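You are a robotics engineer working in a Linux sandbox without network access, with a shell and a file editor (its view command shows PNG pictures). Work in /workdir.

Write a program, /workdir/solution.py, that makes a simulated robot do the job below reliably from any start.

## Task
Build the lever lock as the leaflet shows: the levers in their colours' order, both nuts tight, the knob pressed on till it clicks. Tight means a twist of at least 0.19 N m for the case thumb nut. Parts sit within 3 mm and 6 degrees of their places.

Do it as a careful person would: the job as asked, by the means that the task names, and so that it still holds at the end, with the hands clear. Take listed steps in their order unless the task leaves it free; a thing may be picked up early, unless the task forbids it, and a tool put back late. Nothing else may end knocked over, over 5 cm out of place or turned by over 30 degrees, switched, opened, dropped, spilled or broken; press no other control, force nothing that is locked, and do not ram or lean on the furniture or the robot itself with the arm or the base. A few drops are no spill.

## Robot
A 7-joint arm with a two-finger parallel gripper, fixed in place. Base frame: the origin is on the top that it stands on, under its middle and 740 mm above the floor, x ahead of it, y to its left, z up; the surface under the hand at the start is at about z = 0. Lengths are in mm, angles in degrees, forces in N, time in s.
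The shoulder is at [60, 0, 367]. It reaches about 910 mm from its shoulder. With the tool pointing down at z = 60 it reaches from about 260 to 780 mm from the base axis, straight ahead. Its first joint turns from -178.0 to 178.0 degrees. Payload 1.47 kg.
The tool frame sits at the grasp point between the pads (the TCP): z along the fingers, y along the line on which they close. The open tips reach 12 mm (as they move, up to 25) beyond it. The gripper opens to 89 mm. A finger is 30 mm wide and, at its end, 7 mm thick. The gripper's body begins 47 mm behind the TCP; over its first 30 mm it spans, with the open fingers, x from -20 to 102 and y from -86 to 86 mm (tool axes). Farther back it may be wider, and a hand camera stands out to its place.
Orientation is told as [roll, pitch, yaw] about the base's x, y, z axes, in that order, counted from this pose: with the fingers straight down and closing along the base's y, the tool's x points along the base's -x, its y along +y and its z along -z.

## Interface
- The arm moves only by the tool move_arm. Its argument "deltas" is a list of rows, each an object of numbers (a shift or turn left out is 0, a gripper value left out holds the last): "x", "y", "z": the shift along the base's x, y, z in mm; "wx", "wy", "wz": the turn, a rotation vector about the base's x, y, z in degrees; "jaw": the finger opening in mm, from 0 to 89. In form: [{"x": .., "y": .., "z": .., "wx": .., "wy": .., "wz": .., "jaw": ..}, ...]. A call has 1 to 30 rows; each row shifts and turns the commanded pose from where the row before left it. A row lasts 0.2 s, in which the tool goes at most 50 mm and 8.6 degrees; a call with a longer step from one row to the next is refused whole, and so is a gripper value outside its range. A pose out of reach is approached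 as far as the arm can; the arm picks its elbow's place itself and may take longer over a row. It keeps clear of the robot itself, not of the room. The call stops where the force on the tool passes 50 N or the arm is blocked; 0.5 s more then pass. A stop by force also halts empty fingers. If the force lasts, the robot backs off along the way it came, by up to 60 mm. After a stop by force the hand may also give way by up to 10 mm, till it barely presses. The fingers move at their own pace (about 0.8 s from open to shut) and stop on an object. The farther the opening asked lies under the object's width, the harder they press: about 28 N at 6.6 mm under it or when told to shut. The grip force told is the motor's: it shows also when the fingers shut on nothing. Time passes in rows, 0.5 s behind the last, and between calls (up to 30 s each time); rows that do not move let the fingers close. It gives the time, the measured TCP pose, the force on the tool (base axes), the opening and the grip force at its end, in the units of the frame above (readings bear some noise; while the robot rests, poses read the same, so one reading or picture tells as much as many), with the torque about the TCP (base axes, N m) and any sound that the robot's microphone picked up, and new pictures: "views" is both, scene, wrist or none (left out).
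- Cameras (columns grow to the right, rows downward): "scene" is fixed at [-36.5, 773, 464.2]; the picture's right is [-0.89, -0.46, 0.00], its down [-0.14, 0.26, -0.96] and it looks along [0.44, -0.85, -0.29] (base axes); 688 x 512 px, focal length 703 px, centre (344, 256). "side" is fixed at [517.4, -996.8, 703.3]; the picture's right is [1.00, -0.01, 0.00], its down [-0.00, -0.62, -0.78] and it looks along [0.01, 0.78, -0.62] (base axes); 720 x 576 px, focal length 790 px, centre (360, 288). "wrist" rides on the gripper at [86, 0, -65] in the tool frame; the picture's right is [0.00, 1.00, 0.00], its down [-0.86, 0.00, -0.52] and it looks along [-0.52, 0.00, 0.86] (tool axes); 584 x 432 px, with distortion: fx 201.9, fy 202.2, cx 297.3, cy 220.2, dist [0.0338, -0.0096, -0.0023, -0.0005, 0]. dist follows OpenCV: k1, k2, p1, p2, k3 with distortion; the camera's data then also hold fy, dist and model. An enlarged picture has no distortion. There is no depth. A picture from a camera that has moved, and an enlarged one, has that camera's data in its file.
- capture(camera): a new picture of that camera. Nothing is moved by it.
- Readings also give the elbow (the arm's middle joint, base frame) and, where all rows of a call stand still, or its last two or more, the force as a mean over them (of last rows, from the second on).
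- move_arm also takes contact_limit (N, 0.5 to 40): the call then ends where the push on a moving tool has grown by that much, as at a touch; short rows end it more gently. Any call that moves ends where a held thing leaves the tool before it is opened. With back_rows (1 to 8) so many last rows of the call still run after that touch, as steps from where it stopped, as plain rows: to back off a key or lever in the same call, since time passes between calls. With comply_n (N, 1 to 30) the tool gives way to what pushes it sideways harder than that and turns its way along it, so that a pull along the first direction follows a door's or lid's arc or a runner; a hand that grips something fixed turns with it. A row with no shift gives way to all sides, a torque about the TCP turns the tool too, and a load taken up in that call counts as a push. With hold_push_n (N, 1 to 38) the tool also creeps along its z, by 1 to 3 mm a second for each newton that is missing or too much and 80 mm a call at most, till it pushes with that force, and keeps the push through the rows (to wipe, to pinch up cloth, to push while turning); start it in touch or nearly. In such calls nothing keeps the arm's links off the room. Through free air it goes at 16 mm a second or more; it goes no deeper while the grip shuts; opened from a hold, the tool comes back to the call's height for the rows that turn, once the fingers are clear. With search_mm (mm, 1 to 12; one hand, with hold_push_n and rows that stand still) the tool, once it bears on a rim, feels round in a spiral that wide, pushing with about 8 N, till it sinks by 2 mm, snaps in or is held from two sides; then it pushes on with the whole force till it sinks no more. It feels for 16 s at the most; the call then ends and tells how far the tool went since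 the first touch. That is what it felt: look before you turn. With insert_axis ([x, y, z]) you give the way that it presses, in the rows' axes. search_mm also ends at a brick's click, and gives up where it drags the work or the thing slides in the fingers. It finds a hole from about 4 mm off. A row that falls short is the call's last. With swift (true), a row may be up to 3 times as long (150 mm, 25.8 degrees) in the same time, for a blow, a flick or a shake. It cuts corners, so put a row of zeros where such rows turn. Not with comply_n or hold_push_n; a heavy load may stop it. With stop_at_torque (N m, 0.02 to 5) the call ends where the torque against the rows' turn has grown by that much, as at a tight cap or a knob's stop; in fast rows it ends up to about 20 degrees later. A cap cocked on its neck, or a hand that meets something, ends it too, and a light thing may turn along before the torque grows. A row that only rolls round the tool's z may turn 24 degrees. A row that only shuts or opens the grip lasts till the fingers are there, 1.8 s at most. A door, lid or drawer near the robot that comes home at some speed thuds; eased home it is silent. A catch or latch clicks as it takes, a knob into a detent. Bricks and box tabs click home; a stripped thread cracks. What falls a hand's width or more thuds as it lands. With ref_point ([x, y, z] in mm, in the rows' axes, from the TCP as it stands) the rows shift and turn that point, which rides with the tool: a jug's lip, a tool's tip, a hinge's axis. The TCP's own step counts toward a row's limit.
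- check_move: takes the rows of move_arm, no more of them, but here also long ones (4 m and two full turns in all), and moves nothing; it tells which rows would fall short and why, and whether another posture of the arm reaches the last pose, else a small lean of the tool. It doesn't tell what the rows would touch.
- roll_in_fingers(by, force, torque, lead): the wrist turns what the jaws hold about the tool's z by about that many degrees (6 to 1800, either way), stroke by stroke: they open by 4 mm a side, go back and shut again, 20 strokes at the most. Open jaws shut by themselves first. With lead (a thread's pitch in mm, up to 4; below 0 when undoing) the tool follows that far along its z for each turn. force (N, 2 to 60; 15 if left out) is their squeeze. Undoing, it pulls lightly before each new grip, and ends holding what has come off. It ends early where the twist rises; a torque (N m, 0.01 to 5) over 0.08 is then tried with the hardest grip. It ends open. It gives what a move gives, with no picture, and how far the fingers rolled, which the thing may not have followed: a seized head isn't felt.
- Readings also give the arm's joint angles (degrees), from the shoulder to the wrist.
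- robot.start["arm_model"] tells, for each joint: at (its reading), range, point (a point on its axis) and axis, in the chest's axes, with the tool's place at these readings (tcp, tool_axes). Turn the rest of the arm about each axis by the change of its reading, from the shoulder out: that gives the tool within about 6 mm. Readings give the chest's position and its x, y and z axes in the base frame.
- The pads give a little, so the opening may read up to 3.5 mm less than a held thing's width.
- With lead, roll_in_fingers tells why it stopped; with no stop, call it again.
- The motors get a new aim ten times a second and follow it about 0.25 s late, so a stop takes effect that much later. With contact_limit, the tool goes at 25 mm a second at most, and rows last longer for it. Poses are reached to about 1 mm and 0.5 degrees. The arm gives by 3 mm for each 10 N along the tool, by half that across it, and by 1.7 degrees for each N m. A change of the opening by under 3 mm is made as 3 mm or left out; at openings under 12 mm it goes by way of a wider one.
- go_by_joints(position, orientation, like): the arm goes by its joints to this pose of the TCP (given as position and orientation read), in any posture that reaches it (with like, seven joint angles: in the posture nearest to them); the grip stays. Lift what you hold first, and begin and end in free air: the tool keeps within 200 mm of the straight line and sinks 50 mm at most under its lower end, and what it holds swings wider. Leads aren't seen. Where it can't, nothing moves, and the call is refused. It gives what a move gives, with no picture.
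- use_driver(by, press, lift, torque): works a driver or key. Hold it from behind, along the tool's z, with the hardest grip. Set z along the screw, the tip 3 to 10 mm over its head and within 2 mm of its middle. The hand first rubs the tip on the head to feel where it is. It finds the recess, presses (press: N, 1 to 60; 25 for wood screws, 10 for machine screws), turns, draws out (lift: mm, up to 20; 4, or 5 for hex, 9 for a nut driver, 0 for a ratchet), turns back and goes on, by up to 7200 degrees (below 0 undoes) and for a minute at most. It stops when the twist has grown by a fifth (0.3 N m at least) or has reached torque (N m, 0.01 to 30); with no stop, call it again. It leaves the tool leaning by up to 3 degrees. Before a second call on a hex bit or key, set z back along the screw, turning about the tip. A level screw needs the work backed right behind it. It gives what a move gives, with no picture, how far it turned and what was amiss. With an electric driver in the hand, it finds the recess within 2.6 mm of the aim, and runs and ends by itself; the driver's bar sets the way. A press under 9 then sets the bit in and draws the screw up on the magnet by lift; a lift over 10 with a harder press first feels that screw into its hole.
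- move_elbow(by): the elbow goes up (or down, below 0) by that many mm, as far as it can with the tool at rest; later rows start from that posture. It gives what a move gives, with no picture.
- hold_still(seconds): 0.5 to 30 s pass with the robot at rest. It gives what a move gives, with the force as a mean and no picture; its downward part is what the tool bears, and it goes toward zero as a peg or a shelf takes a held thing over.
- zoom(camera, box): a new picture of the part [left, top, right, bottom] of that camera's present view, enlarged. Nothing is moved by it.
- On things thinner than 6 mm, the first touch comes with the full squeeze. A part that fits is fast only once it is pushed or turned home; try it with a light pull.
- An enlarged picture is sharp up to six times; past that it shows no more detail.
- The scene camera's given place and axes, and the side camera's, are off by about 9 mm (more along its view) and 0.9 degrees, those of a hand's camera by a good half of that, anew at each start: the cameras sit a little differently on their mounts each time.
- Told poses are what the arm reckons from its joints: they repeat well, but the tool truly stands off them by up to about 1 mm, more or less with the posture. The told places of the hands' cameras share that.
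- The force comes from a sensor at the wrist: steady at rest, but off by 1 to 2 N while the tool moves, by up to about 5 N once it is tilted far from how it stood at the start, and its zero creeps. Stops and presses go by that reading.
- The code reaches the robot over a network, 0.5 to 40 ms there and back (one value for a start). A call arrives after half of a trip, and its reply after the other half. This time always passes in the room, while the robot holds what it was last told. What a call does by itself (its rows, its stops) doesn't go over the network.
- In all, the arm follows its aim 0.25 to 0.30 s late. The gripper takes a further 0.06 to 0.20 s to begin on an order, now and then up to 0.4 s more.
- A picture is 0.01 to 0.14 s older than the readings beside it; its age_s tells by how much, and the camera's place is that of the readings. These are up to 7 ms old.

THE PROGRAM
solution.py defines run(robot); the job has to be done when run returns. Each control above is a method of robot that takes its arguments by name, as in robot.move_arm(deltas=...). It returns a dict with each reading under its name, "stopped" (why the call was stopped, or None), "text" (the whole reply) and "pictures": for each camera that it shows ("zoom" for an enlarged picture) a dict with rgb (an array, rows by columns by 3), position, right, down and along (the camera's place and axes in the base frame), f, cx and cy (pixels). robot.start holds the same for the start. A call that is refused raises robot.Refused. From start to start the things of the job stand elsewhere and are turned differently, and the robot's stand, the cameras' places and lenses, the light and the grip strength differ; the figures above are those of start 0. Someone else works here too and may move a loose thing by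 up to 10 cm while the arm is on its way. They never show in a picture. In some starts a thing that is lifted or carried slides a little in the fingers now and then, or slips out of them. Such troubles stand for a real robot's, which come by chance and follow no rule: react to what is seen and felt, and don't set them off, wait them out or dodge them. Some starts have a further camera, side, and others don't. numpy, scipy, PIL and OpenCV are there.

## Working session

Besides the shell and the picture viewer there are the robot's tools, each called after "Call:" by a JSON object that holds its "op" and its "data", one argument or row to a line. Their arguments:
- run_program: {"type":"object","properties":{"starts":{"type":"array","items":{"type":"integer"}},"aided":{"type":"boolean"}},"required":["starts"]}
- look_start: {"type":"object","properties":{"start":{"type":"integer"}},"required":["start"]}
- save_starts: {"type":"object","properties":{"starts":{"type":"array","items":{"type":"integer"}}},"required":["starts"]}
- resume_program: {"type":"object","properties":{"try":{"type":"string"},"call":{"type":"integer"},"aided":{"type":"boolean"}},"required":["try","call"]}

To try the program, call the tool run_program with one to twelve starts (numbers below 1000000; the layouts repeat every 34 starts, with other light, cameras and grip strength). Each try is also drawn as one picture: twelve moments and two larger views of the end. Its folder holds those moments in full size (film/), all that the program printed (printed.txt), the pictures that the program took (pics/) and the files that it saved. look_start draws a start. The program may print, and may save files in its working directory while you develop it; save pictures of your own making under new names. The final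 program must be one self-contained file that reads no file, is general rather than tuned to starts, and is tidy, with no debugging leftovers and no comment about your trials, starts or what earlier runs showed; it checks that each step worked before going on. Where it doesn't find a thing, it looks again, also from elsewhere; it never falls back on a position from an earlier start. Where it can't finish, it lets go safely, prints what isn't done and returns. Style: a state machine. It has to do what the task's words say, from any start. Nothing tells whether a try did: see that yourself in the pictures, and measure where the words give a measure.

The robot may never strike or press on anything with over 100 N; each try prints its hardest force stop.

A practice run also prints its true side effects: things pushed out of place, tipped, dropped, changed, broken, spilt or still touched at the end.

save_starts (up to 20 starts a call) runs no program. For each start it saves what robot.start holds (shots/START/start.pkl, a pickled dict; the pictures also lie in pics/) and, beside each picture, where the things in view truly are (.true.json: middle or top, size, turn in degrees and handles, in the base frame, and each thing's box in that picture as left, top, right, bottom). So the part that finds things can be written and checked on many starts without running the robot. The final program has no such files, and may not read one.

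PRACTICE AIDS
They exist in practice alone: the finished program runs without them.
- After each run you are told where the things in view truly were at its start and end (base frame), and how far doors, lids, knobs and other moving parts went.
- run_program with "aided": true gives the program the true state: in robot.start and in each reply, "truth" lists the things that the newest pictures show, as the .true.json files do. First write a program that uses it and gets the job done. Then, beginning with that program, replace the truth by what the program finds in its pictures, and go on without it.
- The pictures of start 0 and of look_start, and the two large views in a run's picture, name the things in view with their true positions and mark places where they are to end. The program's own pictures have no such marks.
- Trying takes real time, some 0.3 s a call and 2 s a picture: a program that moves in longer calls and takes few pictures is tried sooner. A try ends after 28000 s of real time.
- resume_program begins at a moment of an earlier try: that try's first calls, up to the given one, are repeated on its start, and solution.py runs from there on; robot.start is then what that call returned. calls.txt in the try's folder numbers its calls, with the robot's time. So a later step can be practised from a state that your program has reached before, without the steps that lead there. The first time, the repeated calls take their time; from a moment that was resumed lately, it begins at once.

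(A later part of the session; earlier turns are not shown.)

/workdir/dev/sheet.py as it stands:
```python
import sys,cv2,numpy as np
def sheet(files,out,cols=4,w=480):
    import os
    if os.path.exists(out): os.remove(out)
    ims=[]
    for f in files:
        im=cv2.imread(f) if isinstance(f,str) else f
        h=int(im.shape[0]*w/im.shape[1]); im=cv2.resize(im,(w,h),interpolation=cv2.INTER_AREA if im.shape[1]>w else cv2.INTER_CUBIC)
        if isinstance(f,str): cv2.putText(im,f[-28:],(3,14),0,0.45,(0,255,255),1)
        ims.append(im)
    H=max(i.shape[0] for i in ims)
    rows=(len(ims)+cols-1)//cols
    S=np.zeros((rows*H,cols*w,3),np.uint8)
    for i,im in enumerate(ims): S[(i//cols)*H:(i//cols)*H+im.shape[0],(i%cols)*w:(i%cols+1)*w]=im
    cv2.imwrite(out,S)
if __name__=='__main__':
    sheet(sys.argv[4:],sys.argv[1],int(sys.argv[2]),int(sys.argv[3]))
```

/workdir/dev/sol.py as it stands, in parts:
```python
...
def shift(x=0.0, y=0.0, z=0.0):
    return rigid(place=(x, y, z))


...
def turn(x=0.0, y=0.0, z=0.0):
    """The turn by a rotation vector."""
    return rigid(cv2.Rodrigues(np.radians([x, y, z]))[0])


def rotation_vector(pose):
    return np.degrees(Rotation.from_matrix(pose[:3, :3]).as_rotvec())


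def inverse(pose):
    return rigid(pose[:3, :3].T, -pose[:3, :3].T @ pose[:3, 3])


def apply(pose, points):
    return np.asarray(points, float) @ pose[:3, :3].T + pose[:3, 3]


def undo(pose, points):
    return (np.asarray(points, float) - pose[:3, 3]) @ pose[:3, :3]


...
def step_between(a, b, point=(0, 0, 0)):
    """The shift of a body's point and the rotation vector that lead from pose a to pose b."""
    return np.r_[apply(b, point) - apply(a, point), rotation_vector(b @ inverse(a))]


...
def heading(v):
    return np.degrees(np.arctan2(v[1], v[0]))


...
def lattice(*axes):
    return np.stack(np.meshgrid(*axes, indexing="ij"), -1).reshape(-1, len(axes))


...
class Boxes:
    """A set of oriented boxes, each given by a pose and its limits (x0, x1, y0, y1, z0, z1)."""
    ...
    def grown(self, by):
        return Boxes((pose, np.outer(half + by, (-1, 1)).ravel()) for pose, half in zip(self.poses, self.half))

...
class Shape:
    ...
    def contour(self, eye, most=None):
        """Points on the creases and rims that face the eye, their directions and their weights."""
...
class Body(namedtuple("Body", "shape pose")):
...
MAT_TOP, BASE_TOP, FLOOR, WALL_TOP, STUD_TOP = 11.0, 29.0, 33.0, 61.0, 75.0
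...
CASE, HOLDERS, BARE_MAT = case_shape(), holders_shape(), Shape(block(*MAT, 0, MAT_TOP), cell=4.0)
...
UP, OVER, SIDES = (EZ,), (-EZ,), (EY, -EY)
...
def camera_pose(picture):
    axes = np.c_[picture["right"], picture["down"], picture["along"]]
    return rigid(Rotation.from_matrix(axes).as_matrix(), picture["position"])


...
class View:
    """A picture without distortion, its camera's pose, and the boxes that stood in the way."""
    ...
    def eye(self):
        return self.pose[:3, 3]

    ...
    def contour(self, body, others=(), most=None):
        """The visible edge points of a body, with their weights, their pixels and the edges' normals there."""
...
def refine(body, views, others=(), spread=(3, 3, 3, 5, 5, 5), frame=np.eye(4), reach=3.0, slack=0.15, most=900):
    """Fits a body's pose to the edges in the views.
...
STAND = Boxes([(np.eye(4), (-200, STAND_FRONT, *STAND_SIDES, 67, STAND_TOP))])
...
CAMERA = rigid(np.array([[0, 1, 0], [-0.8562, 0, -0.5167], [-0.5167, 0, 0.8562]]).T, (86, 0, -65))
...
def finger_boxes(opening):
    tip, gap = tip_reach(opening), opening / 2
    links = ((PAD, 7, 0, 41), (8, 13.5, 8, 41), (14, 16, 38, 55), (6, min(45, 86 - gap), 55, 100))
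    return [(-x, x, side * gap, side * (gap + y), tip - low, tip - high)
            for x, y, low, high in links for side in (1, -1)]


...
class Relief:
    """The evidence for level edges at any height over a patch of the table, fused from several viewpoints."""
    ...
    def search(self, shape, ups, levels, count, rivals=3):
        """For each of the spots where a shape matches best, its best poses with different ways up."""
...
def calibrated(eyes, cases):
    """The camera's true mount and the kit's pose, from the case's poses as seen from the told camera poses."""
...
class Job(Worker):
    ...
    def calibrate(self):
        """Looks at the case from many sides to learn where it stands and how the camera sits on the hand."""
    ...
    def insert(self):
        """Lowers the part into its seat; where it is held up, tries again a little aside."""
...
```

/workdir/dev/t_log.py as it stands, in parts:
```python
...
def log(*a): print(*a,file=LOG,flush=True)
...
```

```bash
cd /workdir && dev/S 057; dev/L 057_start303 | head -50 | cut -c1-135; grep -n "^==" runs/057_start303/log.txt | head -8
```

```text
057_start301 real 1377 second:epiit knob:epTepik
057_start303 real 1981 white:Sepi follow:epiiiiiiiiiiiiiiiiiie cover:epiiii second:epiit key:epiee
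== survey None call 36 real 31 mem 248
  case 0.22 seen 6652 12.1s 
  sight dead bolt 0.29@-179,-84 0.26@135,155 0.28@163,162 0.32@-116,150 0.28@-158,150 0.32@-185,152 0.33@-211,152
  sight red lever 0.46@-250,-123 0.46@-250,-65 0.35@-250,-6 0.46@-250,51 0.47@-250,109 0.38@-250,-65 0.32@-250,-7 0.44@-250,109 0.38@-2
  sight follower 0.29@222,-71
  sight curtain 0.38@300,-119 0.36@-259,51 0.29@-243,50 0.38@-262,109 0.31@-243,108 0.29@-67,113
  sight latch bolt 0.37@-32,126 0.29@0,133
  sight keep 0.36@162,-202 0.25@137,155 0.29@184,158 0.31@159,156 0.34@159,160 0.29@-185,121 0.38@-223,119
  sight cover 0.35@238,72 0.35@239,72
  sight first nut 0.33@27,-187 0.34@-25,-264 0.31@-273,52 0.32@-273,110 0.29@-273,-121 0.25@9,135
  sight spindle 0.29@46,-118 0.31@-246,-133 0.29@-25,128 0.28@-8,135 0.25@11,145 0.27@307,140
  sight knob 0.39@335,-38
  sight key 0.28@110,-119
  F0 None 0.55 seen 530 [-0.6 -1.1 -0.7 179.9 -1.5 -0.1] at [-251.2 108.4 20.4] tilt 179.9
  F1 None 0.59 seen 539 [0.9 -0.8 -0.3 -180.0 -0.5 0.1] at [-249.4 -124.1 20.2] tilt 179.9
  F2 None 0.45 seen 527 [0.6 -1.4 -0.8 -179.9 1.0 -0.1] at [-250.0 -66.7 19.9] tilt 179.9
  F3 None 0.58 seen 535 [-0.5 -1.0 -0.3 180.0 0.3 -0.1] at [-251.1 50.1 20.7] tilt 179.9
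  F4 None 0.47 seen 249 [-1.4 -0.9 -0.9 -3.2 1.8 82.9] at [334.0 -39.6 33.9] tilt 0.0
  F5 None 0.57 seen 185 [1.9 -0.5 0.9 0.1 -0.0 0.2] at [302.4 -120.5 24.0] tilt 0.0
  F6 None 0.16 seen 553 [-5.6 11.6 2.1 -14.0 138.6 -113.7] at [-229.6 131.3 36.1] tilt 173.2
  F7 None 0.43 seen 627 [0.1 -2.1 0.9 0.1 -0.2 -2.4] at [-32.7 124.6 21.4] tilt 0.2
  F8 None 0.53 seen 495 [1.2 -2.1 1.1 0.0 -0.1 -0.3] at [163.6 -204.3 16.7] tilt 0.3
  F9 None 0.42 seen 436 [-1.4 -1.6 -2.6 -0.9 -0.1 -0.1] at [238.2 71.3 27.9] tilt 0.2
  F10 None 0.60 seen 181 [0.5 -1.5 -0.2 -0.0 -0.0 -0.0] at [-25.0 -265.9 6.3] tilt 0.0
  F11 None 0.14 seen 798 [2.3 2.6 -6.6 75.5 2.1 4.8] at [-209.5 154.9 18.5] tilt 2.0
  F12 None 0.63 seen 182 [1.6 -2.0 0.6 0.0 0.0 -0.0] at [29.3 -189.5 6.9] tilt 0.0
  F13 None 0.12 seen 698 [0.3 -0.5 -3.0 -1.0 -1.7 -0.1] at [-185.5 151.7 22.2] tilt 74.7
  F14 None 0.17 seen 712 [0.6 -1.9 -1.0 0.1 -0.5 -0.1] at [-116.4 148.9 30.4] tilt 74.6
  F15 None 0.56 seen 712 [-0.8 -3.9 -0.8 0.0 -0.0 -1.2] at [-180.2 -88.2 22.8] tilt 0.1
  F16 None 0.49 seen 279 [-1.9 -3.3 -1.6 0.0 0.0 3.6] at [220.3 -74.9 23.4] tilt 0.0
  F17 None 0.57 seen 163 [1.4 -2.1 0.4 -0.4 0.4 -3.6] at [47.7 -120.5 41.1] tilt 0.6
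  F18 None 0.51 seen 338 [1.7 -0.0 2.3 -0.2 -0.2 -2.9] at [112.6 -119.7 54.6] tilt 0.1
  F19 dead bolt 0.64 seen 712 [0.7 1.4 0.9 -0.0 0.0 0.1] at [-179.5 -86.7 23.7] tilt 0.1
  plan seat cost 4.6 w26/37 tip [65.1 0.0 8.4] pick r283 roll -41 lean -6,7  end r508 roll 23 lean 3,9 tilt 0
  F20 hand dead bolt 0.59 seen 149 [-0.7 -0.1 -0.2 -0.1 0.3 -0.3] at [-179.8 -89.1 43.8] tilt 0.1
  F21 hand dead bolt 0.61 seen 147 [-0.0 0.6 0.1 -0.1 0.0 -0.1] at [27.8 -24.3 82.9] tilt 0.2
  case 0.47 seen 589 0.1s 
  F22 hand dead bolt 0.60 seen 149 [-0.0 0.1 -0.0 -0.1 -0.0 -0.0] at [27.6 -23.6 83.1] tilt 0.2
  kit [0.4 -0.09 0.73] 
  F23 seat dead bolt 0.64 seen 224 [0.1 -0.1 0.1 -0.1 0.0 -0.3] at [27.7 -24.1 46.1] tilt 0.1
  F24 red lever 0.62 seen 529 [0.9 0.0 -0.2 -0.1 -0.1 -0.3] at [-250.2 50.1 20.5] tilt 180.0
  plan seat cost 2.8 w28/35 tip [45.0 0.0 -0.3] pick r311 roll 62 lean 8,4  end r446 roll 26 lean 4,8 tilt 0
  F25 hand red lever 0.65 seen 161 [0.1 0.1 -0.0 0.0 0.1 0.0] at [-251.0 50.5 36.3] tilt 0.1
  F26 hand red lever 0.70 seen 163 [0.2 0.1 -0.0 0.3 -0.1 0.2] at [4.7 -24.0 78.0] tilt 0.3
  case 0.42 seen 1180 0.3s 
  F27 hand red lever 0.69 seen 163 [0.0 -0.1 -0.2 0.0 0.1 0.0] at [4.9 -24.1 70.7] tilt 0.3
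  kit [0.5 -0.17 0.57] 
  F28 seat red lever 0.52 seen 196 [0.4 -0.4 0.3 -0.0 -0.0 -0.1] at [5.4 -24.4 38.8] tilt 0.1
  F29 yellow lever 0.48 seen 546 [0.0 0.4 0.4 -0.0 0.1 0.4] at [-249.9 -66.3 20.3] tilt 180.0
  plan seat cost 3.7 w28/35 tip [51.0 -0.0 -0.2] pick r219 roll 47 lean 7,6  end r452 roll 26 lean 4,8 tilt 0
1:== start None call 0 real 0 mem 107
4:== find_case None call 2 real 4 mem 107
6:== calibrate None call 9 real 9 mem 197
26:== survey None call 36 real 31 mem 248
163:== next_part None call 213 real 315 mem 351
164:== inspect dead bolt call 213 real 315 mem 351
171:== prepare dead bolt call 220 real 325 mem 351
172:== choose_grip dead bolt call 220 real 327 mem 351
```

```bash
cd /workdir && python3 - <<'EOF'
import glob,sys
sys.path.insert(0,'dev')
from sheet import sheet
p=sorted(glob.glob('runs/056_start303/pics/*_zoom.png'),key=lambda f:int(f.split('/')[-1].split('_')[0]))
q=sorted(glob.glob('runs/056_start301/pics/*_zoom.png'),key=lambda f:int(f.split('/')[-1].split('_')[0]))
sheet([p[6],p[8],q[6]],'dev/s.png',3,500)
EOF
```

```text
(no output)
```

View /workdir/dev/s.png

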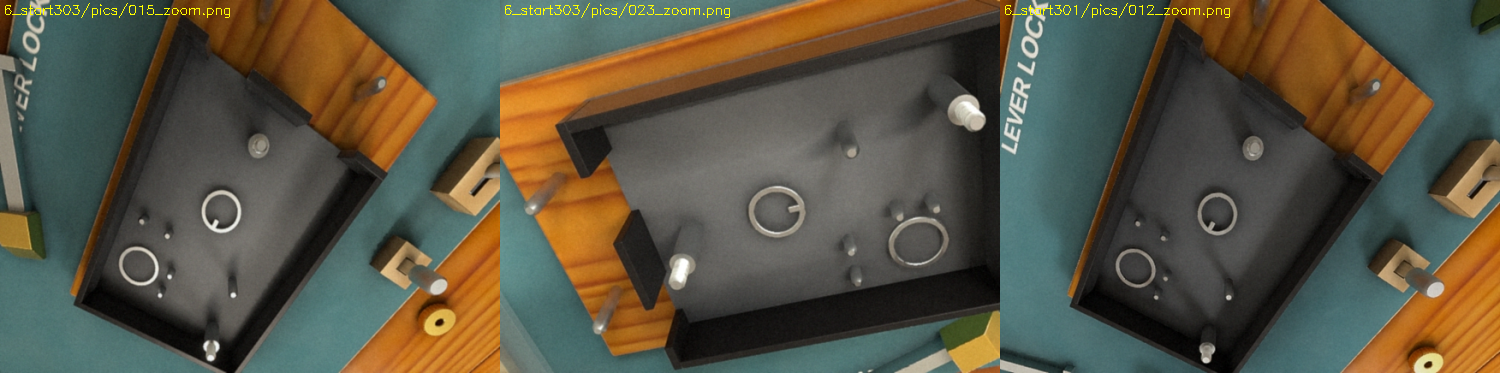

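```bash
cd /workdir; sed -n '/^def calibrated/,$p' src/g_find.py; sed -n '/^def refine/,$p' src/d_vision.py; sed -n 6,25p runs/057_start303/log.txt | grep -v miss | cut -c1-170
```

```text
def calibrated(eyes, cases):
    """The camera's true mount and the kit's pose, from the case's poses as seen from the told camera poses."""
    corners = lattice((-75, 100), (-58, 58), (45,))
    seen = [undo(eye, apply(case, corners)) for eye, case in zip(eyes, cases)]
    first = shift(*cases[0][:2, 3]) @ turn(z=heading(cases[0][:3, 0]))

    def poses(x):
        return shift(*x[:3]) @ turn(*x[3:6]), first @ shift(*x[6:9]) @ turn(*x[9:])

    def misses(x):
        mount, kit = poses(x)
        rows = [(apply(eye @ mount, points) - apply(kit, corners)).ravel() / 0.5 for eye, points in zip(eyes, seen)]
        return np.r_[np.concatenate(rows), x / (8, 8, 8, 1, 1, 1, 99, 99, 0.3, 0.03, 0.03, 99)]

    result = least_squares(misses, np.zeros(12), loss="soft_l1")
    return *poses(result.x), 0.5 * np.median(np.abs(result.fun))
def refine(body, views, others=(), spread=(3, 3, 3, 5, 5, 5), frame=np.eye(4), reach=3.0, slack=0.15, most=900):
    """Fits a body's pose to the edges in the views.

    spread is how far the pose may be off, along and about the axes of frame; reach is how far from the
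    model an edge is sought, and slack how far the views may disagree, both in mm.
    """
    shape, pose = body
    axes = np.kron(np.eye(2), frame[:3, :3])
    prior = axes @ np.diag(1 / np.square(spread)) @ axes.T
    score = seen = 0.0
    rounds = np.geomspace(reach, min(reach, 4 * slack), 4 if reach > 1.5 else 2)
    for wide, narrow in zip(rounds, np.r_[rounds[1:], 2 * slack]):
        pivot = apply(pose, shape.middle)
        rows = []
        for view in views:
            points, weight, pixels, normals = view.contour(Body(shape, pose), others, most)
            if len(points) < 8:
                continue
            motion = view.motion(points, normals)
            scale = norm(motion)[:, None]
            offset, strength = view.edges_across(pixels, normals, int(np.clip(wide * np.median(scale), 3, 45)))
            slope = np.c_[motion, np.radians(np.cross(points - pivot, motion))] / scale
            even = evened(weight, normals)
            rows.append(np.c_[slope, offset / scale, strength, weight, np.maximum(slack, 0.7 / scale),
                              even * weight.sum() / even.sum(), view.is_claimed(pixels, normals)])
        if not rows:
            return Fit(pose, 0.0, 0.0)
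        slope, offset, strength, weight, blur, even, claimed = np.split(np.vstack(rows), (6, 10, 14, 15, 16, 17), 1)
        weight = weight[:, 0]
        back = step_between(pose, body.pose, shape.middle)
        step = np.zeros(6)
        for width in np.geomspace(wide / 2, narrow / 2, 6):
            width = np.maximum(width, blur)
            belief = strength * np.exp(-0.5 * np.square((offset - (slope @ step)[:, None]) / width))
            share = belief / (belief.sum(1, keepdims=True) + 0.15)
            worth = weight * min(0.3, 40 * len(rows) / weight.sum()) / np.square(width[:, 0])
            step = np.linalg.solve(slope.T @ (slope * (worth * share.sum(1))[:, None]) + prior,
                                   slope.T @ (worth * (share * offset).sum(1)) + prior @ back)
        pose = nudged(pose, step, pivot)
        match = strength * np.exp(-0.5 * np.square((offset - (slope @ step)[:, None]) / (1.5 * blur)))
        match = np.where(claimed, np.minimum(match, 0.3), match)
        score, seen = match.max(1) @ even[:, 0] / weight.sum(), weight.sum()
    return Fit(pose, score, seen)
== calibrate None call 9 real 9 mem 197
    #10 t13 move_e n0 d[0.0 0.0 0.0] by=250 -> [-71.6 -13.6 300.4] F[0.1 -0.2 0.0] M[0.03 0.02 0.02] w88.8 j[111 64 -125 157 67 60 -47]  out of reach, approached as far a
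    #12 t15 move_a n8 d[21.3 -36.7 -113.0] -> [-31.6 -24.5 187.2] F[-0.3 0.0 0.1] M[0.0 -0.04 0.0] w88.8 j[76 46 -93 140 57 60 -41] 
    #14 t17 move_e n0 d[0.0 0.0 0.0] by=250 -> [-32.2 -26.3 187.3] F[-0.3 0.0 0.1] M[0.0 -0.04 0.0] w88.8 j[83 11 -97 144 17 38 -13]  out of reach, approached as far as t
    #16 t20 move_a n10 d[51.6 -16.6 -18.2] -> [15.8 -1.5 169.5] F[0.1 0.0 -0.1] M[0.0 0.02 0.0] w88.8 j[51 26 -67 132 36 43 18] 
    #19 t24 move_a n16 d[-5.4 1.9 -0.3] -> [8.7 -5.4 169.0] F[-0.2 0.0 0.1] M[-0.01 -0.02 0.0] w88.8 j[61 42 -79 131 54 55 97] 
    #21 t25 move_e n0 d[0.0 0.0 0.0] by=250 -> [9.3 -5.1 169.2] F[0.2 -0.4 -0.1] M[0.06 0.03 0.0] w88.8 j[38 15 -52 134 20 38 120]  out of reach, approached as far as the
    #23 t28 move_a n10 d[36.4 -11.0 -4.9] -> [42.2 12.4 163.9] F[-0.3 -0.1 0.1] M[0.0 -0.04 -0.01] w88.8 j[18 31 -38 109 19 64 76] 
    #26 t34 move_a n24 d[-26.2 17.3 4.7] -> [11.8 6.5 168.3] F[0.0 -0.2 -0.1] M[0.03 0.01 0.0] w88.8 j[4 11 -17 133 6 36 -48] 
    #29 t38 move_a n16 d[-8.4 1.6 0.2] -> [4.3 1.9 168.6] F[-0.2 -0.1 0.0] M[0.01 -0.02 0.0] w88.8 j[-7 9 -7 135 2 36 -135] 
    #32 t40 move_a n10 d[4.5 0.4 0.1] -> [6.3 5.1 168.2] F[-0.2 0.0 -0.4] M[0.0 -0.02 0.01] w88.8 j[-3 10 -11 134 3 36 -92] 
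    #35 t44 move_a n16 d[-9.5 -3.9 26.5] -> [2.6 -3.9 194.9] F[-0.1 0.1 -0.4] M[-0.01 0.0 -0.01] w88.8 j[8 16 -24 119 7 62 -5] 
```

```bash
cd /workdir/dev && cat > cal1.py <<'EOF'
import sys,pickle,glob,json
from sol import *
def load(run):
    d=glob.glob('/workdir/runs/%s*'%run)[0]
    p=sorted(glob.glob(d+'/pics/*_zoom.png'),key=lambda f:int(f.split('/')[-1].split('_')[0]));out=[]
    for f in p[:30]:
        pic=json.load(open(f[:-3]+'json'));pic['rgb']=cv2.imread(f)[...,::-1].copy();out.append(pic)
    return out
def view(pic,mount):
    told=camera_pose(pic);return View(pic,told@mount,Boxes((told@inverse(CAMERA),b) for b in finger_boxes(89)).grown(1)+STAND)
def find(pics):
    views=[view(p,np.eye(4)) for p in pics[:6]];relief=Relief([views],(250,-450),(750,450),np.eye(4))
    for pose, in relief.search(CASE,UP,(MAT_TOP,),3):
        fit=refine(Body(CASE,pose),views,spread=(5,5,10,1,1,4),reach=5,slack=.4)
        if fit.score>.3 and fit.seen>300: return fit.pose
r=lambda v,n=1:np.round(v,n).tolist()
if __name__=='__main__':
  for run in sys.argv[1:]:
    pics=load(run);kit=find(pics);print(run,'found',r(kit[:3,3]),r(rotation_vector(kit)))
    mount=np.eye(4);eyes=[];cases=[]
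    for pic in pics[6:14]:
        v=view(pic,mount);told=camera_pose(pic)
        fit=max((refine(Body(CASE,kit),[v],spread=(6,6,6,1,1,1),reach=q,most=2000) for q in(2,5,12)),key=lambda f:f.score)
        s=step_between(kit,fit.pose,(10,0,45))
        if fit.score>.3:
            eyes.append(told);cases.append(told@inverse(v.pose)@fit.pose);mount,kit,miss=calibrated(eyes,cases)
        print('  %.2f'%fit.score,r(s),'mount',r(step_between(np.eye(4),mount),2),'kit',r(kit[:3,3]),r(heading(kit[:3,0]),2),'miss %.2f'%miss)
EOF
python3 cal1.py 056_start303 057_start303 056_start301
```

```text
056_start303 found [476.7, -105.0, 0.2] [0.0, -0.5, -45.2]
  0.53 [0.9, 0.1, 2.1, -0.0, 0.4, -0.1] mount [0.01, -1.29, 2.19, -0.15, -0.16, -0.09] kit [476.8, -103.9, 0.0] -45.3 miss 0.00
  0.52 [0.9, 1.9, 1.0, 0.1, -0.3, -0.0] mount [-1.12, -3.62, 1.24, -0.05, -0.03, -0.02] kit [479.7, -104.1, 0.0] -45.31 miss 0.01
  0.47 [-0.9, 0.6, 0.1, 0.0, 0.1, -0.0] mount [-1.8, -3.12, 1.61, -0.05, 0.14, -0.37] kit [479.4, -103.4, 0.0] -44.92 miss 0.07
  0.51 [0.3, -0.5, 1.2, -0.2, 0.1, 0.1] mount [-1.78, -3.33, 1.89, -0.06, 0.13, -0.28] kit [479.4, -103.5, -0.1] -44.98 miss 0.13
  0.54 [0.2, -1.1, 1.1, 0.3, -0.5, 0.0] mount [-1.18, -3.84, 1.89, -0.1, -0.16, 0.23] kit [479.7, -103.8, -0.1] -45.56 miss 0.25
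  0.50 [-0.2, -0.8, 1.0, 0.2, -0.2, 0.1] mount [-0.9, -4.07, 1.94, -0.12, -0.21, 0.26] kit [479.6, -104.0, -0.0] -45.59 miss 0.27
  0.53 [0.1, -0.4, 0.9, 0.3, -0.4, -0.0] mount [-0.61, -4.38, 2.03, -0.16, -0.3, 0.31] kit [479.7, -104.1, 0.0] -45.68 miss 0.26
  0.52 [0.4, -0.5, 0.7, -0.1, -0.6, 0.0] mount [-0.63, -5.13, 2.19, -0.35, -0.29, 0.19] kit [479.7, -104.1, -0.1] -45.58 miss 0.26
057_start303 found [476.7, -105.0, 0.2] [0.1, -0.5, -45.2]
  0.53 [0.9, 0.3, 2.4, -0.1, 0.4, -0.1] mount [0.01, -1.4, 2.38, -0.17, -0.2, -0.12] kit [476.8, -103.5, 0.0] -45.3 miss 0.00
  0.51 [0.9, 1.7, 0.6, 0.1, -0.3, -0.0] mount [-0.91, -3.65, 1.36, -0.15, -0.07, -0.04] kit [479.4, -103.8, 0.0] -45.3 miss 0.00
  0.47 [-0.3, 0.5, 0.4, 0.0, -0.0, -0.1] mount [-1.35, -3.49, 1.6, -0.12, -0.01, -0.11] kit [479.4, -103.5, 0.0] -45.23 miss 0.07
  0.51 [0.4, -0.6, 1.3, -0.2, 0.1, 0.1] mount [-1.25, -3.58, 1.9, -0.09, -0.03, -0.03] kit [479.5, -103.6, -0.1] -45.29 miss 0.11
  0.54 [0.1, -0.9, 1.0, 0.3, -0.5, 0.0] mount [-0.72, -3.91, 1.91, -0.11, -0.28, 0.38] kit [479.7, -103.9, -0.1] -45.76 miss 0.21
  0.50 [-0.1, -0.7, 0.8, 0.2, -0.2, 0.1] mount [-0.45, -4.1, 1.95, -0.12, -0.33, 0.42] kit [479.7, -104.1, -0.0] -45.8 miss 0.22
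  0.52 [0.2, -0.1, 0.8, 0.3, -0.4, 0.0] mount [-0.25, -4.33, 2.06, -0.16, -0.4, 0.43] kit [479.7, -104.1, -0.0] -45.84 miss 0.20
  0.52 [0.3, -0.8, 0.8, -0.1, -0.6, 0.0] mount [-0.56, -5.08, 2.25, -0.34, -0.31, 0.18] kit [479.7, -104.1, -0.1] -45.58 miss 0.24
056_start301 found [474.5, -106.6, -3.2] [-0.8, -0.3, -45.2]
  0.51 [0.3, 2.3, 2.6, -0.1, 0.4, 0.2] mount [0.02, 0.29, -0.47, 0.19, -0.81, -0.41] kit [476.4, -100.8, -0.0] -45.06 miss 0.00
  0.48 [4.8, 1.6, -0.1, 0.1, -0.2, 0.0] mount [3.2, -4.33, -3.28, 0.16, -0.61, -0.52] kit [480.5, -105.8, -0.0] -44.86 miss 0.01
  0.48 [0.6, 0.5, -0.1, -0.3, -0.1, -0.1] mount [2.82, -4.62, -3.5, 0.16, -0.64, -0.21] kit [481.0, -105.8, -0.0] -45.16 miss 0.07
  0.48 [0.1, 0.1, 0.1, -0.1, 0.2, 0.1] mount [2.89, -4.68, -3.47, 0.15, -0.64, -0.3] kit [481.0, -105.8, -0.0] -45.07 miss 0.07
  0.54 [0.1, 0.1, -0.1, 0.3, -0.1, 0.0] mount [2.65, -4.7, -3.48, 0.13, -0.58, -0.32] kit [481.0, -105.7, -0.0] -45.01 miss 0.07
  0.51 [0.1, 0.3, -0.3, 0.1, -0.1, 0.1] mount [2.62, -4.66, -3.49, 0.12, -0.58, -0.34] kit [481.0, -105.7, -0.0] -44.98 miss 0.10
  0.52 [0.2, 0.3, 0.2, 0.1, -0.1, 0.0] mount [2.56, -4.66, -3.44, 0.11, -0.57, -0.36] kit [481.0, -105.6, -0.0] -44.96 miss 0.11
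  0.51 [0.2, 0.0, 0.3, 0.1, -0.2, -0.0] mount [2.63, -4.82, -3.38, 0.08, -0.59, -0.32] kit [481.0, -105.6, -0.1] -45.01 miss 0.13
```

```bash
cd /workdir/dev && cat > cal2.py <<'EOF'
from cal1 import *
def calib(eyes,cases,pri,lean=1e-3):
    corners = lattice((-75, 100), (-58, 58), (45,))
    seen = [undo(eye, apply(case, corners)) for eye, case in zip(eyes, cases)]
    first = shift(*cases[0][:2, 3]) @ turn(z=heading(cases[0][:3, 0]))
    def poses(x): return shift(*x[:3]) @ turn(*x[3:6]), first @ shift(*x[6:9]) @ turn(*x[9:12])
    def misses(x):
        mount, kit = poses(x)
        rows = [(apply(eye @ mount, points) - apply(kit, corners)).ravel() / 0.5 for eye, points in zip(eyes, seen)]
        return np.r_[np.concatenate(rows), x / (8, 8, 8, 1, 1, 1, 99, 99, *pri, 99)]
    res = least_squares(misses, np.zeros(12), loss="soft_l1")
    return *poses(res.x), 0.5*np.median(np.abs(res.fun)), [round(float(.5*np.sqrt(np.mean(e**2))),2) for e in res.fun[:-12].reshape(len(eyes),-1)]
def observe(pics):
    kit=find(pics);mount=np.eye(4);eyes=[];cases=[]
    for pic in pics[6:14]:
        v=view(pic,mount);told=camera_pose(pic)
        fit=max((refine(Body(CASE,kit),[v],spread=(6,6,6,1,1,1),reach=q,most=2000) for q in(2,5,12)),key=lambda f:f.score)
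        if fit.score>.3:
            eyes.append(told);cases.append(told@inverse(v.pose)@fit.pose);mount,kit,miss=calibrated(eyes,cases)
    return eyes,cases
if __name__=='__main__':
  for run in sys.argv[1:]:
    pics=load(run);eyes,cases=observe(pics);print(run)
    for pri in((.3,.03,.03),(3,.03,.03),(3,1,1)):
        mount,kit,miss,each=calib(eyes,cases,pri)
        f=refine(Body(CASE,kit),[view(p,mount) for p in pics[6:14]],spread=(2,2,2,1,1,1),reach=2)
        print(' ',pri,'mount',r(step_between(np.eye(4),mount),2),'kit',r(kit[:3,3]),r(rotation_vector(kit@turn(z=45)),2),'miss %.2f'%miss,each,'joint %.2f'%f.score)
EOF
python3 cal2.py 056_start303 056_start301 056_start300 056_start307
```

```text
056_start303
  (0.3, 0.03, 0.03) mount [-0.63, -5.13, 2.19, -0.35, -0.29, 0.19] kit [479.7, -104.1, -0.1] [-0.0, -0.01, -0.58] miss 0.26 [1.06, 0.49, 0.66, 0.17, 0.35, 0.42, 0.43, 0.46] joint 0.42
  (3, 0.03, 0.03) mount [-0.63, -5.37, 2.61, -0.34, -0.3, 0.21] kit [479.7, -104.1, -0.6] [-0.0, -0.01, -0.61] miss 0.27 [1.05, 0.51, 0.64, 0.19, 0.36, 0.43, 0.43, 0.45] joint 0.42
  (3, 1, 1) mount [-0.66, -5.3, 2.61, -0.32, -0.29, 0.19] kit [479.8, -104.1, -0.5] [0.07, -0.22, -0.58] miss 0.27 [1.08, 0.5, 0.64, 0.23, 0.32, 0.37, 0.38, 0.36] joint 0.42
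056_start301
  (0.3, 0.03, 0.03) mount [2.63, -4.82, -3.38, 0.08, -0.59, -0.32] kit [481.0, -105.6, -0.1] [0.0, 0.0, -0.01] miss 0.13 [0.25, 0.11, 0.18, 0.15, 0.18, 0.22, 0.16, 0.19] joint 0.48
  (3, 0.03, 0.03) mount [2.64, -5.07, -2.97, 0.08, -0.6, -0.3] kit [481.0, -105.6, -0.6] [0.0, 0.0, -0.03] miss 0.11 [0.23, 0.11, 0.2, 0.14, 0.18, 0.22, 0.17, 0.18] joint 0.49
  (3, 1, 1) mount [2.64, -5.08, -2.97, 0.08, -0.6, -0.31] kit [481.0, -105.6, -0.6] [0.02, -0.0, -0.02] miss 0.11 [0.24, 0.11, 0.21, 0.13, 0.17, 0.22, 0.17, 0.18] joint 0.49
056_start300
  (0.3, 0.03, 0.03) mount [-1.22, -4.12, 3.44, -0.3, 0.07, -0.37] kit [479.9, -246.5, 0.1] [-0.04, -0.04, 0.18] miss 0.10 [0.19, 0.22, 0.25, 0.21, 0.27, 0.25, 0.1, 0.18] joint 0.51
  (3, 0.03, 0.03) mount [-1.22, -3.92, 3.13, -0.3, 0.07, -0.37] kit [479.9, -246.5, 0.4] [-0.04, -0.04, 0.19] miss 0.10 [0.2, 0.22, 0.25, 0.21, 0.26, 0.25, 0.1, 0.16] joint 0.51
  (3, 1, 1) mount [-1.25, -3.8, 3.13, -0.27, 0.08, -0.34] kit [480.0, -246.6, 0.4] [-0.15, -0.13, 0.17] miss 0.09 [0.18, 0.23, 0.14, 0.19, 0.25, 0.18, 0.08, 0.11] joint 0.51
056_start307
  (0.3, 0.03, 0.03) mount [1.41, -6.98, -3.4, -0.31, -0.21, -0.03] kit [481.0, -175.5, -0.0] [-0.01, -0.01, 0.19] miss 0.07 [0.23, 0.12, 0.27, 0.15, 0.14, 0.13, 0.09, 0.15] joint 0.52
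  (3, 0.03, 0.03) mount [1.42, -7.11, -3.19, -0.31, -0.22, -0.02] kit [481.0, -175.5, -0.3] [-0.01, -0.01, 0.17] miss 0.06 [0.23, 0.11, 0.27, 0.16, 0.14, 0.13, 0.09, 0.14] joint 0.52
  (3, 1, 1) mount [1.41, -7.06, -3.17, -0.29, -0.22, 0.01] kit [481.1, -175.5, -0.3] [-0.08, -0.06, 0.15] miss 0.06 [0.19, 0.14, 0.2, 0.16, 0.17, 0.12, 0.09, 0.1] joint 0.52
```

```bash
cd /workdir; cd dev && cat > cal3.py <<'EOF'
from cal2 import *
import os,re
for d in sorted(glob.glob('/workdir/runs/04[12389]_*')+glob.glob('/workdir/runs/05[56]_*'))[int(sys.argv[1])::2]:
    run=os.path.basename(d)
    try: eyes,cases=observe(load(run))
    except Exception as e: print(run,'err');continue
    mount,kit,miss,each=calib(eyes,cases,(.3,.03,.03));y=heading(kit[:3,0]);j=''
    if os.path.exists(d+'/log.txt'):
        m=re.search(r'== calibrate.*?move_a[^\n]* j\[(\S+) (\S+) (\S+)',open(d+'/log.txt').read(),re.S);j=m and ' '.join(m.groups())
    print(run[:3]+'/'+run[9:],len(eyes),'%.2f'%miss,'%.2f@%d'%(max(each),np.argmax(each)),'yaw %.2f'%((y+22.5)%45-22.5),j,flush=True)
EOF
(python3 cal3.py 0 > /tmp/c0 & python3 cal3.py 1 > /tmp/c1; wait); cat /tmp/c0 /tmp/c1 | sort -k4 -r | head -16; cat /tmp/c0 /tmp/c1 | wc -l
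```

```text
056/303 8 0.26 1.06@0 yaw -0.58 
043/111 8 0.18 0.55@5 yaw -0.32 -42 14 13
042/104 8 0.10 0.41@5 yaw -0.21 26 4 1
048/140 8 0.09 0.39@6 yaw 0.11 -25 26 4
042/128 8 0.12 0.39@3 yaw -0.12 8 22 -37
048/136 8 0.10 0.38@7 yaw 0.01 -15 13 -5
042/124 8 0.11 0.37@7 yaw 0.05 23 -12 -35
049/150 8 0.12 0.37@3 yaw 0.09 
041/61 8 0.08 0.36@6 yaw -0.03 4 27 35
042/123 8 0.09 0.36@0 yaw 0.05 -30 12 19
049/167 8 0.15 0.36@0 yaw -0.15 
041/62 8 0.16 0.35@4 yaw 0.04 -95 16 66
041/42 8 0.15 0.35@2 yaw 0.13 -45 3 22
049/165 8 0.11 0.35@0 yaw 0.09 None
056/306 8 0.10 0.34@4 yaw -0.12 
043/105 8 0.10 0.34@3 yaw -0.01 -47 3 18
47
```

```bash
cd /workdir && a=$(grep -n "== insert follower" runs/057_start303/log.txt | head -1 | cut -d: -f1); grep -E "F[0-9]+ .*follower|plan" <(head -$a runs/057_start303/log.txt | tail -40) | cut -c1-150; tail -n +$a runs/057_start303/log.txt | sed '/== inspect curtain/q' | grep -E "contact=2.5|fit_in|kit moved|best_fit" | sed -E 's/.*fit_in_hand follower score (\S+) seen \S+ moved (\[[^]]*\]).*/H \1 \2/; s/.*contact=2.5 -> (\[[^]]*\]) (F\[[^]]*\]).*/-> \1 \2/; s/ *kit moved/K/' | paste -sd' ' | sed 's/ H /\nH /g' | cut -c1-170 | sed -n '1,8p;16,22p'
```

```text
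  F60 best_fit follower score 0.62 seen 291 moved [0.1 -0.0 0.1 0.1 0.0 -0.3] at [221.9 -73.7 25.5] tilt 0.1
  plan seat cost 1.0 w20/31 tip [-0.0 0.0 6.7] pick r612 roll -74 lean 0,0  end r418 roll -51 lean 0,0 tilt 0
  F61 fit_in_hand follower score 0.76 seen 72 moved [-0.1 -0.1 -0.2 0.5 0.1 -0.4] at [221.5 -74.2 37.9] tilt 0.5
H 0.79 [0.1 0.0 -0.1 -0.0 -0.0 0.1]
H 0.68 [0.2 0.0 0.0 -0.0 -0.1 0.2] K [0.0 -0.0 -0.0] (none) -> [-41.9 33.6 68.1] F[0.4 0.2 0.4]
H 0.68 [0.1 -0.1 0.0 -0.0 -0.1 0.1] K [0.0 -0.0 -0.0] (none) -> [-41.1 34.6 68.5] F[0.1 0.5 0.2]
H 0.72 [0.1 0.1 0.0 -0.1 -0.1 0.1] K [0.0 -0.0 -0.0] (none) -> [-41.7 34.5 68.8] F[0.5 -0.4 -1.2]
H 0.69 [0.1 -0.1 -0.0 -0.2 -0.0 -0.0] K [0.0 -0.0 -0.0] (none) -> [-41.4 34.1 68.3] F[0.0 0.4 0.1]
H 0.70 [-0.1 -0.0 -0.1 -0.3 0.1 -0.0] K [0.0 -0.0 -0.0] (none) -> [-40.9 33.9 68.3] F[-0.6 0.5 0.2]
H 0.67 [-0.1 -0.0 -0.1 -0.3 0.1 -0.1] K [0.0 -0.0 -0.0] (none) -> [-41.1 34.8 68.3] F[0.0 0.5 0.6]
H 0.74 [-0.1 0.0 -0.1 -0.3 0.1 0.0] K [0.0 -0.0 -0.0] (none) -> [-42.8 33.5 73.1] F[0.6 -0.2 -0.2]
H 0.70 [-0.1 -0.1 -0.1 -0.5 -0.2 -0.2] K [0.0 -0.0 -0.0] (none) -> [-40.7 33.9 68.2] F[0.1 0.1 0.4]
H 0.71 [-0.1 -0.1 -0.2 -0.5 0.0 -0.3] K [0.0 -0.0 -0.0] (none) -> [-40.4 34.8 68.0] F[-0.3 -0.2 0.6]
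H 0.73 [-0.1 -0.0 -0.1 -0.6 0.1 -0.5] K [0.78 -1.05 0.5]  -> [-41.4 32.7 67.9] F[0.2 0.0 -0.3]
H 0.70 [-0.1 -0.1 -0.2 -0.5 0.1 -0.2] K [0.0 -0.0 -0.0] (none) -> [-40.7 33.2 65.1] F[-0.1 0.0 0.6]   F81 fit_in_seat follower score 0.76 seen 102 moved [1.0 -0.5 1.5 0.3
```

```bash
cd /workdir && python3 - <<'EOF'
import glob,sys,json
import numpy as np
sys.path.insert(0,'dev')
from cal1 import *
d='runs/056_start303';C=[l.split() for l in open(d+'/calls.txt')];z=[(int(c[0]),float(c[1])) for c in C if c[-1]=='zoom']
p=sorted(glob.glob(d+'/pics/*_zoom.png'),key=lambda f:int(f.split('/')[-1].split('_')[0]))
mount=shift(-.63,-5.13,2.19)@turn(-.35,-.29,.19);k0=shift(480.3,-104.6)@turn(z=-45.2);k1=shift(469.3,-106)@turn(z=-47)
last=None
for (c,t),f in zip(z,p):
    pic=json.load(open(f[:-3]+'json'));pic['rgb']=cv2.imread(f)[...,::-1].copy();v=view(pic,mount)
    if t>800: break
    a,b=(refine(Body(CASE,k),[v],spread=(1.5,1.5,1,.3,.3,.5),reach=2,slack=.3,most=300) for k in(k0,k1))
    if a.seen>200 and max(a.score,b.score)>.35:
        w='old' if a.score>b.score else 'new'
        if w!=last: print('before',prev if last else '','now',c,t,w,round(a.score,2),round(b.score,2))
        last=w;prev=(c,t)
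EOF
```

```text
before  now 13 15.2 old 0.55 0.08
```

```bash
cd /workdir && python3 - <<'EOF'
import glob,sys,json
import numpy as np
sys.path.insert(0,'dev')
from cal1 import *
from sheet import sheet
d='runs/056_start303';C=[l.split() for l in open(d+'/calls.txt')];z=[(int(c[0]),float(c[1])) for c in C if c[-1]=='zoom']
p=sorted(glob.glob(d+'/pics/*_zoom.png'),key=lambda f:int(f.split('/')[-1].split('_')[0]))
mount=shift(-.63,-5.13,2.19)@turn(-.35,-.29,.19);k0=shift(480.3,-104.6)@turn(z=-45.2);k1=shift(469.3,-106)@turn(z=-47)
last='old';prev=None
for i,((c,t),f) in enumerate(zip(z,p)):
    if t<800: continue
    pic=json.load(open(f[:-3]+'json'));pic['rgb']=cv2.imread(f)[...,::-1].copy();v=view(pic,mount)
    a,b=(refine(Body(CASE,k),[v],spread=(1.5,1.5,1,.3,.3,.5),reach=2,slack=.3,most=300) for k in(k0,k1))
    if a.seen>200 and max(a.score,b.score)>.3:
        w='old' if a.score>b.score else 'new'
        if w!=last: print('before',prev,'now',i,c,t,w,round(a.score,2),round(b.score,2));break
        prev=(i,c,t)
print(' '.join('%s:%s:%s'%(x[0],x[1],x[3][:4]) for x in C[prev[1]-3:c+1]))
idx=np.unique(np.linspace(prev[0]-1,i,12).round().astype(int));print([z[k][0] for k in idx])
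sheet([p[k] for k in idx],'dev/s.png',4,360)
EOF
```

```text
before None now 308 746 1039.3 new 0.08 0.5Traceback (most recent call last):
  File "<stdin>", line 18, in <module>
TypeError: 'NoneType' object is not subscriptable
```

```bash
cd /workdir && python3 - <<'EOF'
import glob,sys,json
import numpy as np
sys.path.insert(0,'dev')
from cal1 import *
from sheet import sheet
d='runs/056_start303';C=[l.split() for l in open(d+'/calls.txt')];z=[(int(c[0]),float(c[1])) for c in C if c[-1]=='zoom']
p=sorted(glob.glob(d+'/pics/*_zoom.png'),key=lambda f:int(f.split('/')[-1].split('_')[0]))
mount=shift(-.63,-5.13,2.19)@turn(-.35,-.29,.19);k0=shift(480.3,-104.6)@turn(z=-45.2);k1=shift(469.3,-106)@turn(z=-47)
out=[]
for i,((c,t),f) in enumerate(zip(z,p)):
    if t<600 or i>308: continue
    pic=json.load(open(f[:-3]+'json'));pic['rgb']=cv2.imread(f)[...,::-1].copy();v=view(pic,mount)
    a,b=(refine(Body(CASE,k),[v],spread=(1.5,1.5,1,.3,.3,.5),reach=2,slack=.3,most=300) for k in(k0,k1))
    if a.seen>200 and max(a.score,b.score)>.22: out.append('%d/%d/%d:%.2f,%.2f'%(i,c,t,a.score,b.score))
print(' '.join(out[-14:]))
i0=max(int(o.split('/')[0]) for o in out if float(o[-9:-5])>float(o[-4:]))
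idx=np.unique(np.r_[np.arange(i0-1,i0+9),np.linspace(i0+12,308,2).round()].astype(int));print([z[k] for k in idx])
sheet([p[k] for k in idx],'dev/s.png',4,340)
EOF
```

```text
308/746/1039:0.08,0.50Traceback (most recent call last):
  File "<stdin>", line 16, in <module>
ValueError: max() iterable argument is empty
```

```bash
cd /workdir && python3 - <<'EOF'
import glob,sys,json
import numpy as np
sys.path.insert(0,'dev')
from cal1 import *
d='runs/056_start303';C=[l.split() for l in open(d+'/calls.txt')];z=[(int(c[0]),float(c[1])) for c in C if c[-1]=='zoom']
p=sorted(glob.glob(d+'/pics/*_zoom.png'),key=lambda f:int(f.split('/')[-1].split('_')[0]))
print(len(z),len(p))
mount=shift(-.63,-5.13,2.19)@turn(-.35,-.29,.19);k0=shift(480.3,-104.6)@turn(z=-45.2);out=[]
for i,((c,t),f) in enumerate(zip(z,p)):
    if t<50 or i>312: continue
    pic=json.load(open(f[:-3]+'json'));pic['rgb']=cv2.imread(f)[...,::-1].copy();v=view(pic,mount)
    if len(v.contour(Body(CASE,k0),(),300)[0])<120: continue
    a=max((refine(Body(CASE,k),[v],spread=(8,8,1.5,.5,.5,2),reach=q,slack=.3,most=400) for k in (k0,shift(469.3,-106)@turn(z=-47)) for q in(3,10)),key=lambda f:f.score)
    if a.seen>200 and a.score>.36: out.append('%d/%d/t%d:(%.0f,%.0f,%.0f)'%(i,c,t,*a.pose[:2,3],heading(a.pose[:3,0])))
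print(' '.join(out))
EOF
```

```text
503 503
99/238/t321:(481,-106,-46) 109/252/t327:(480,-103,-46) 179/454/t654:(481,-105,-46) 190/491/t700:(480,-105,-46) 199/520/t741:(480,-104,-46) 254/628/t871:(469,-111,-47) 308/746/t1039:(469,-107,-47)
```

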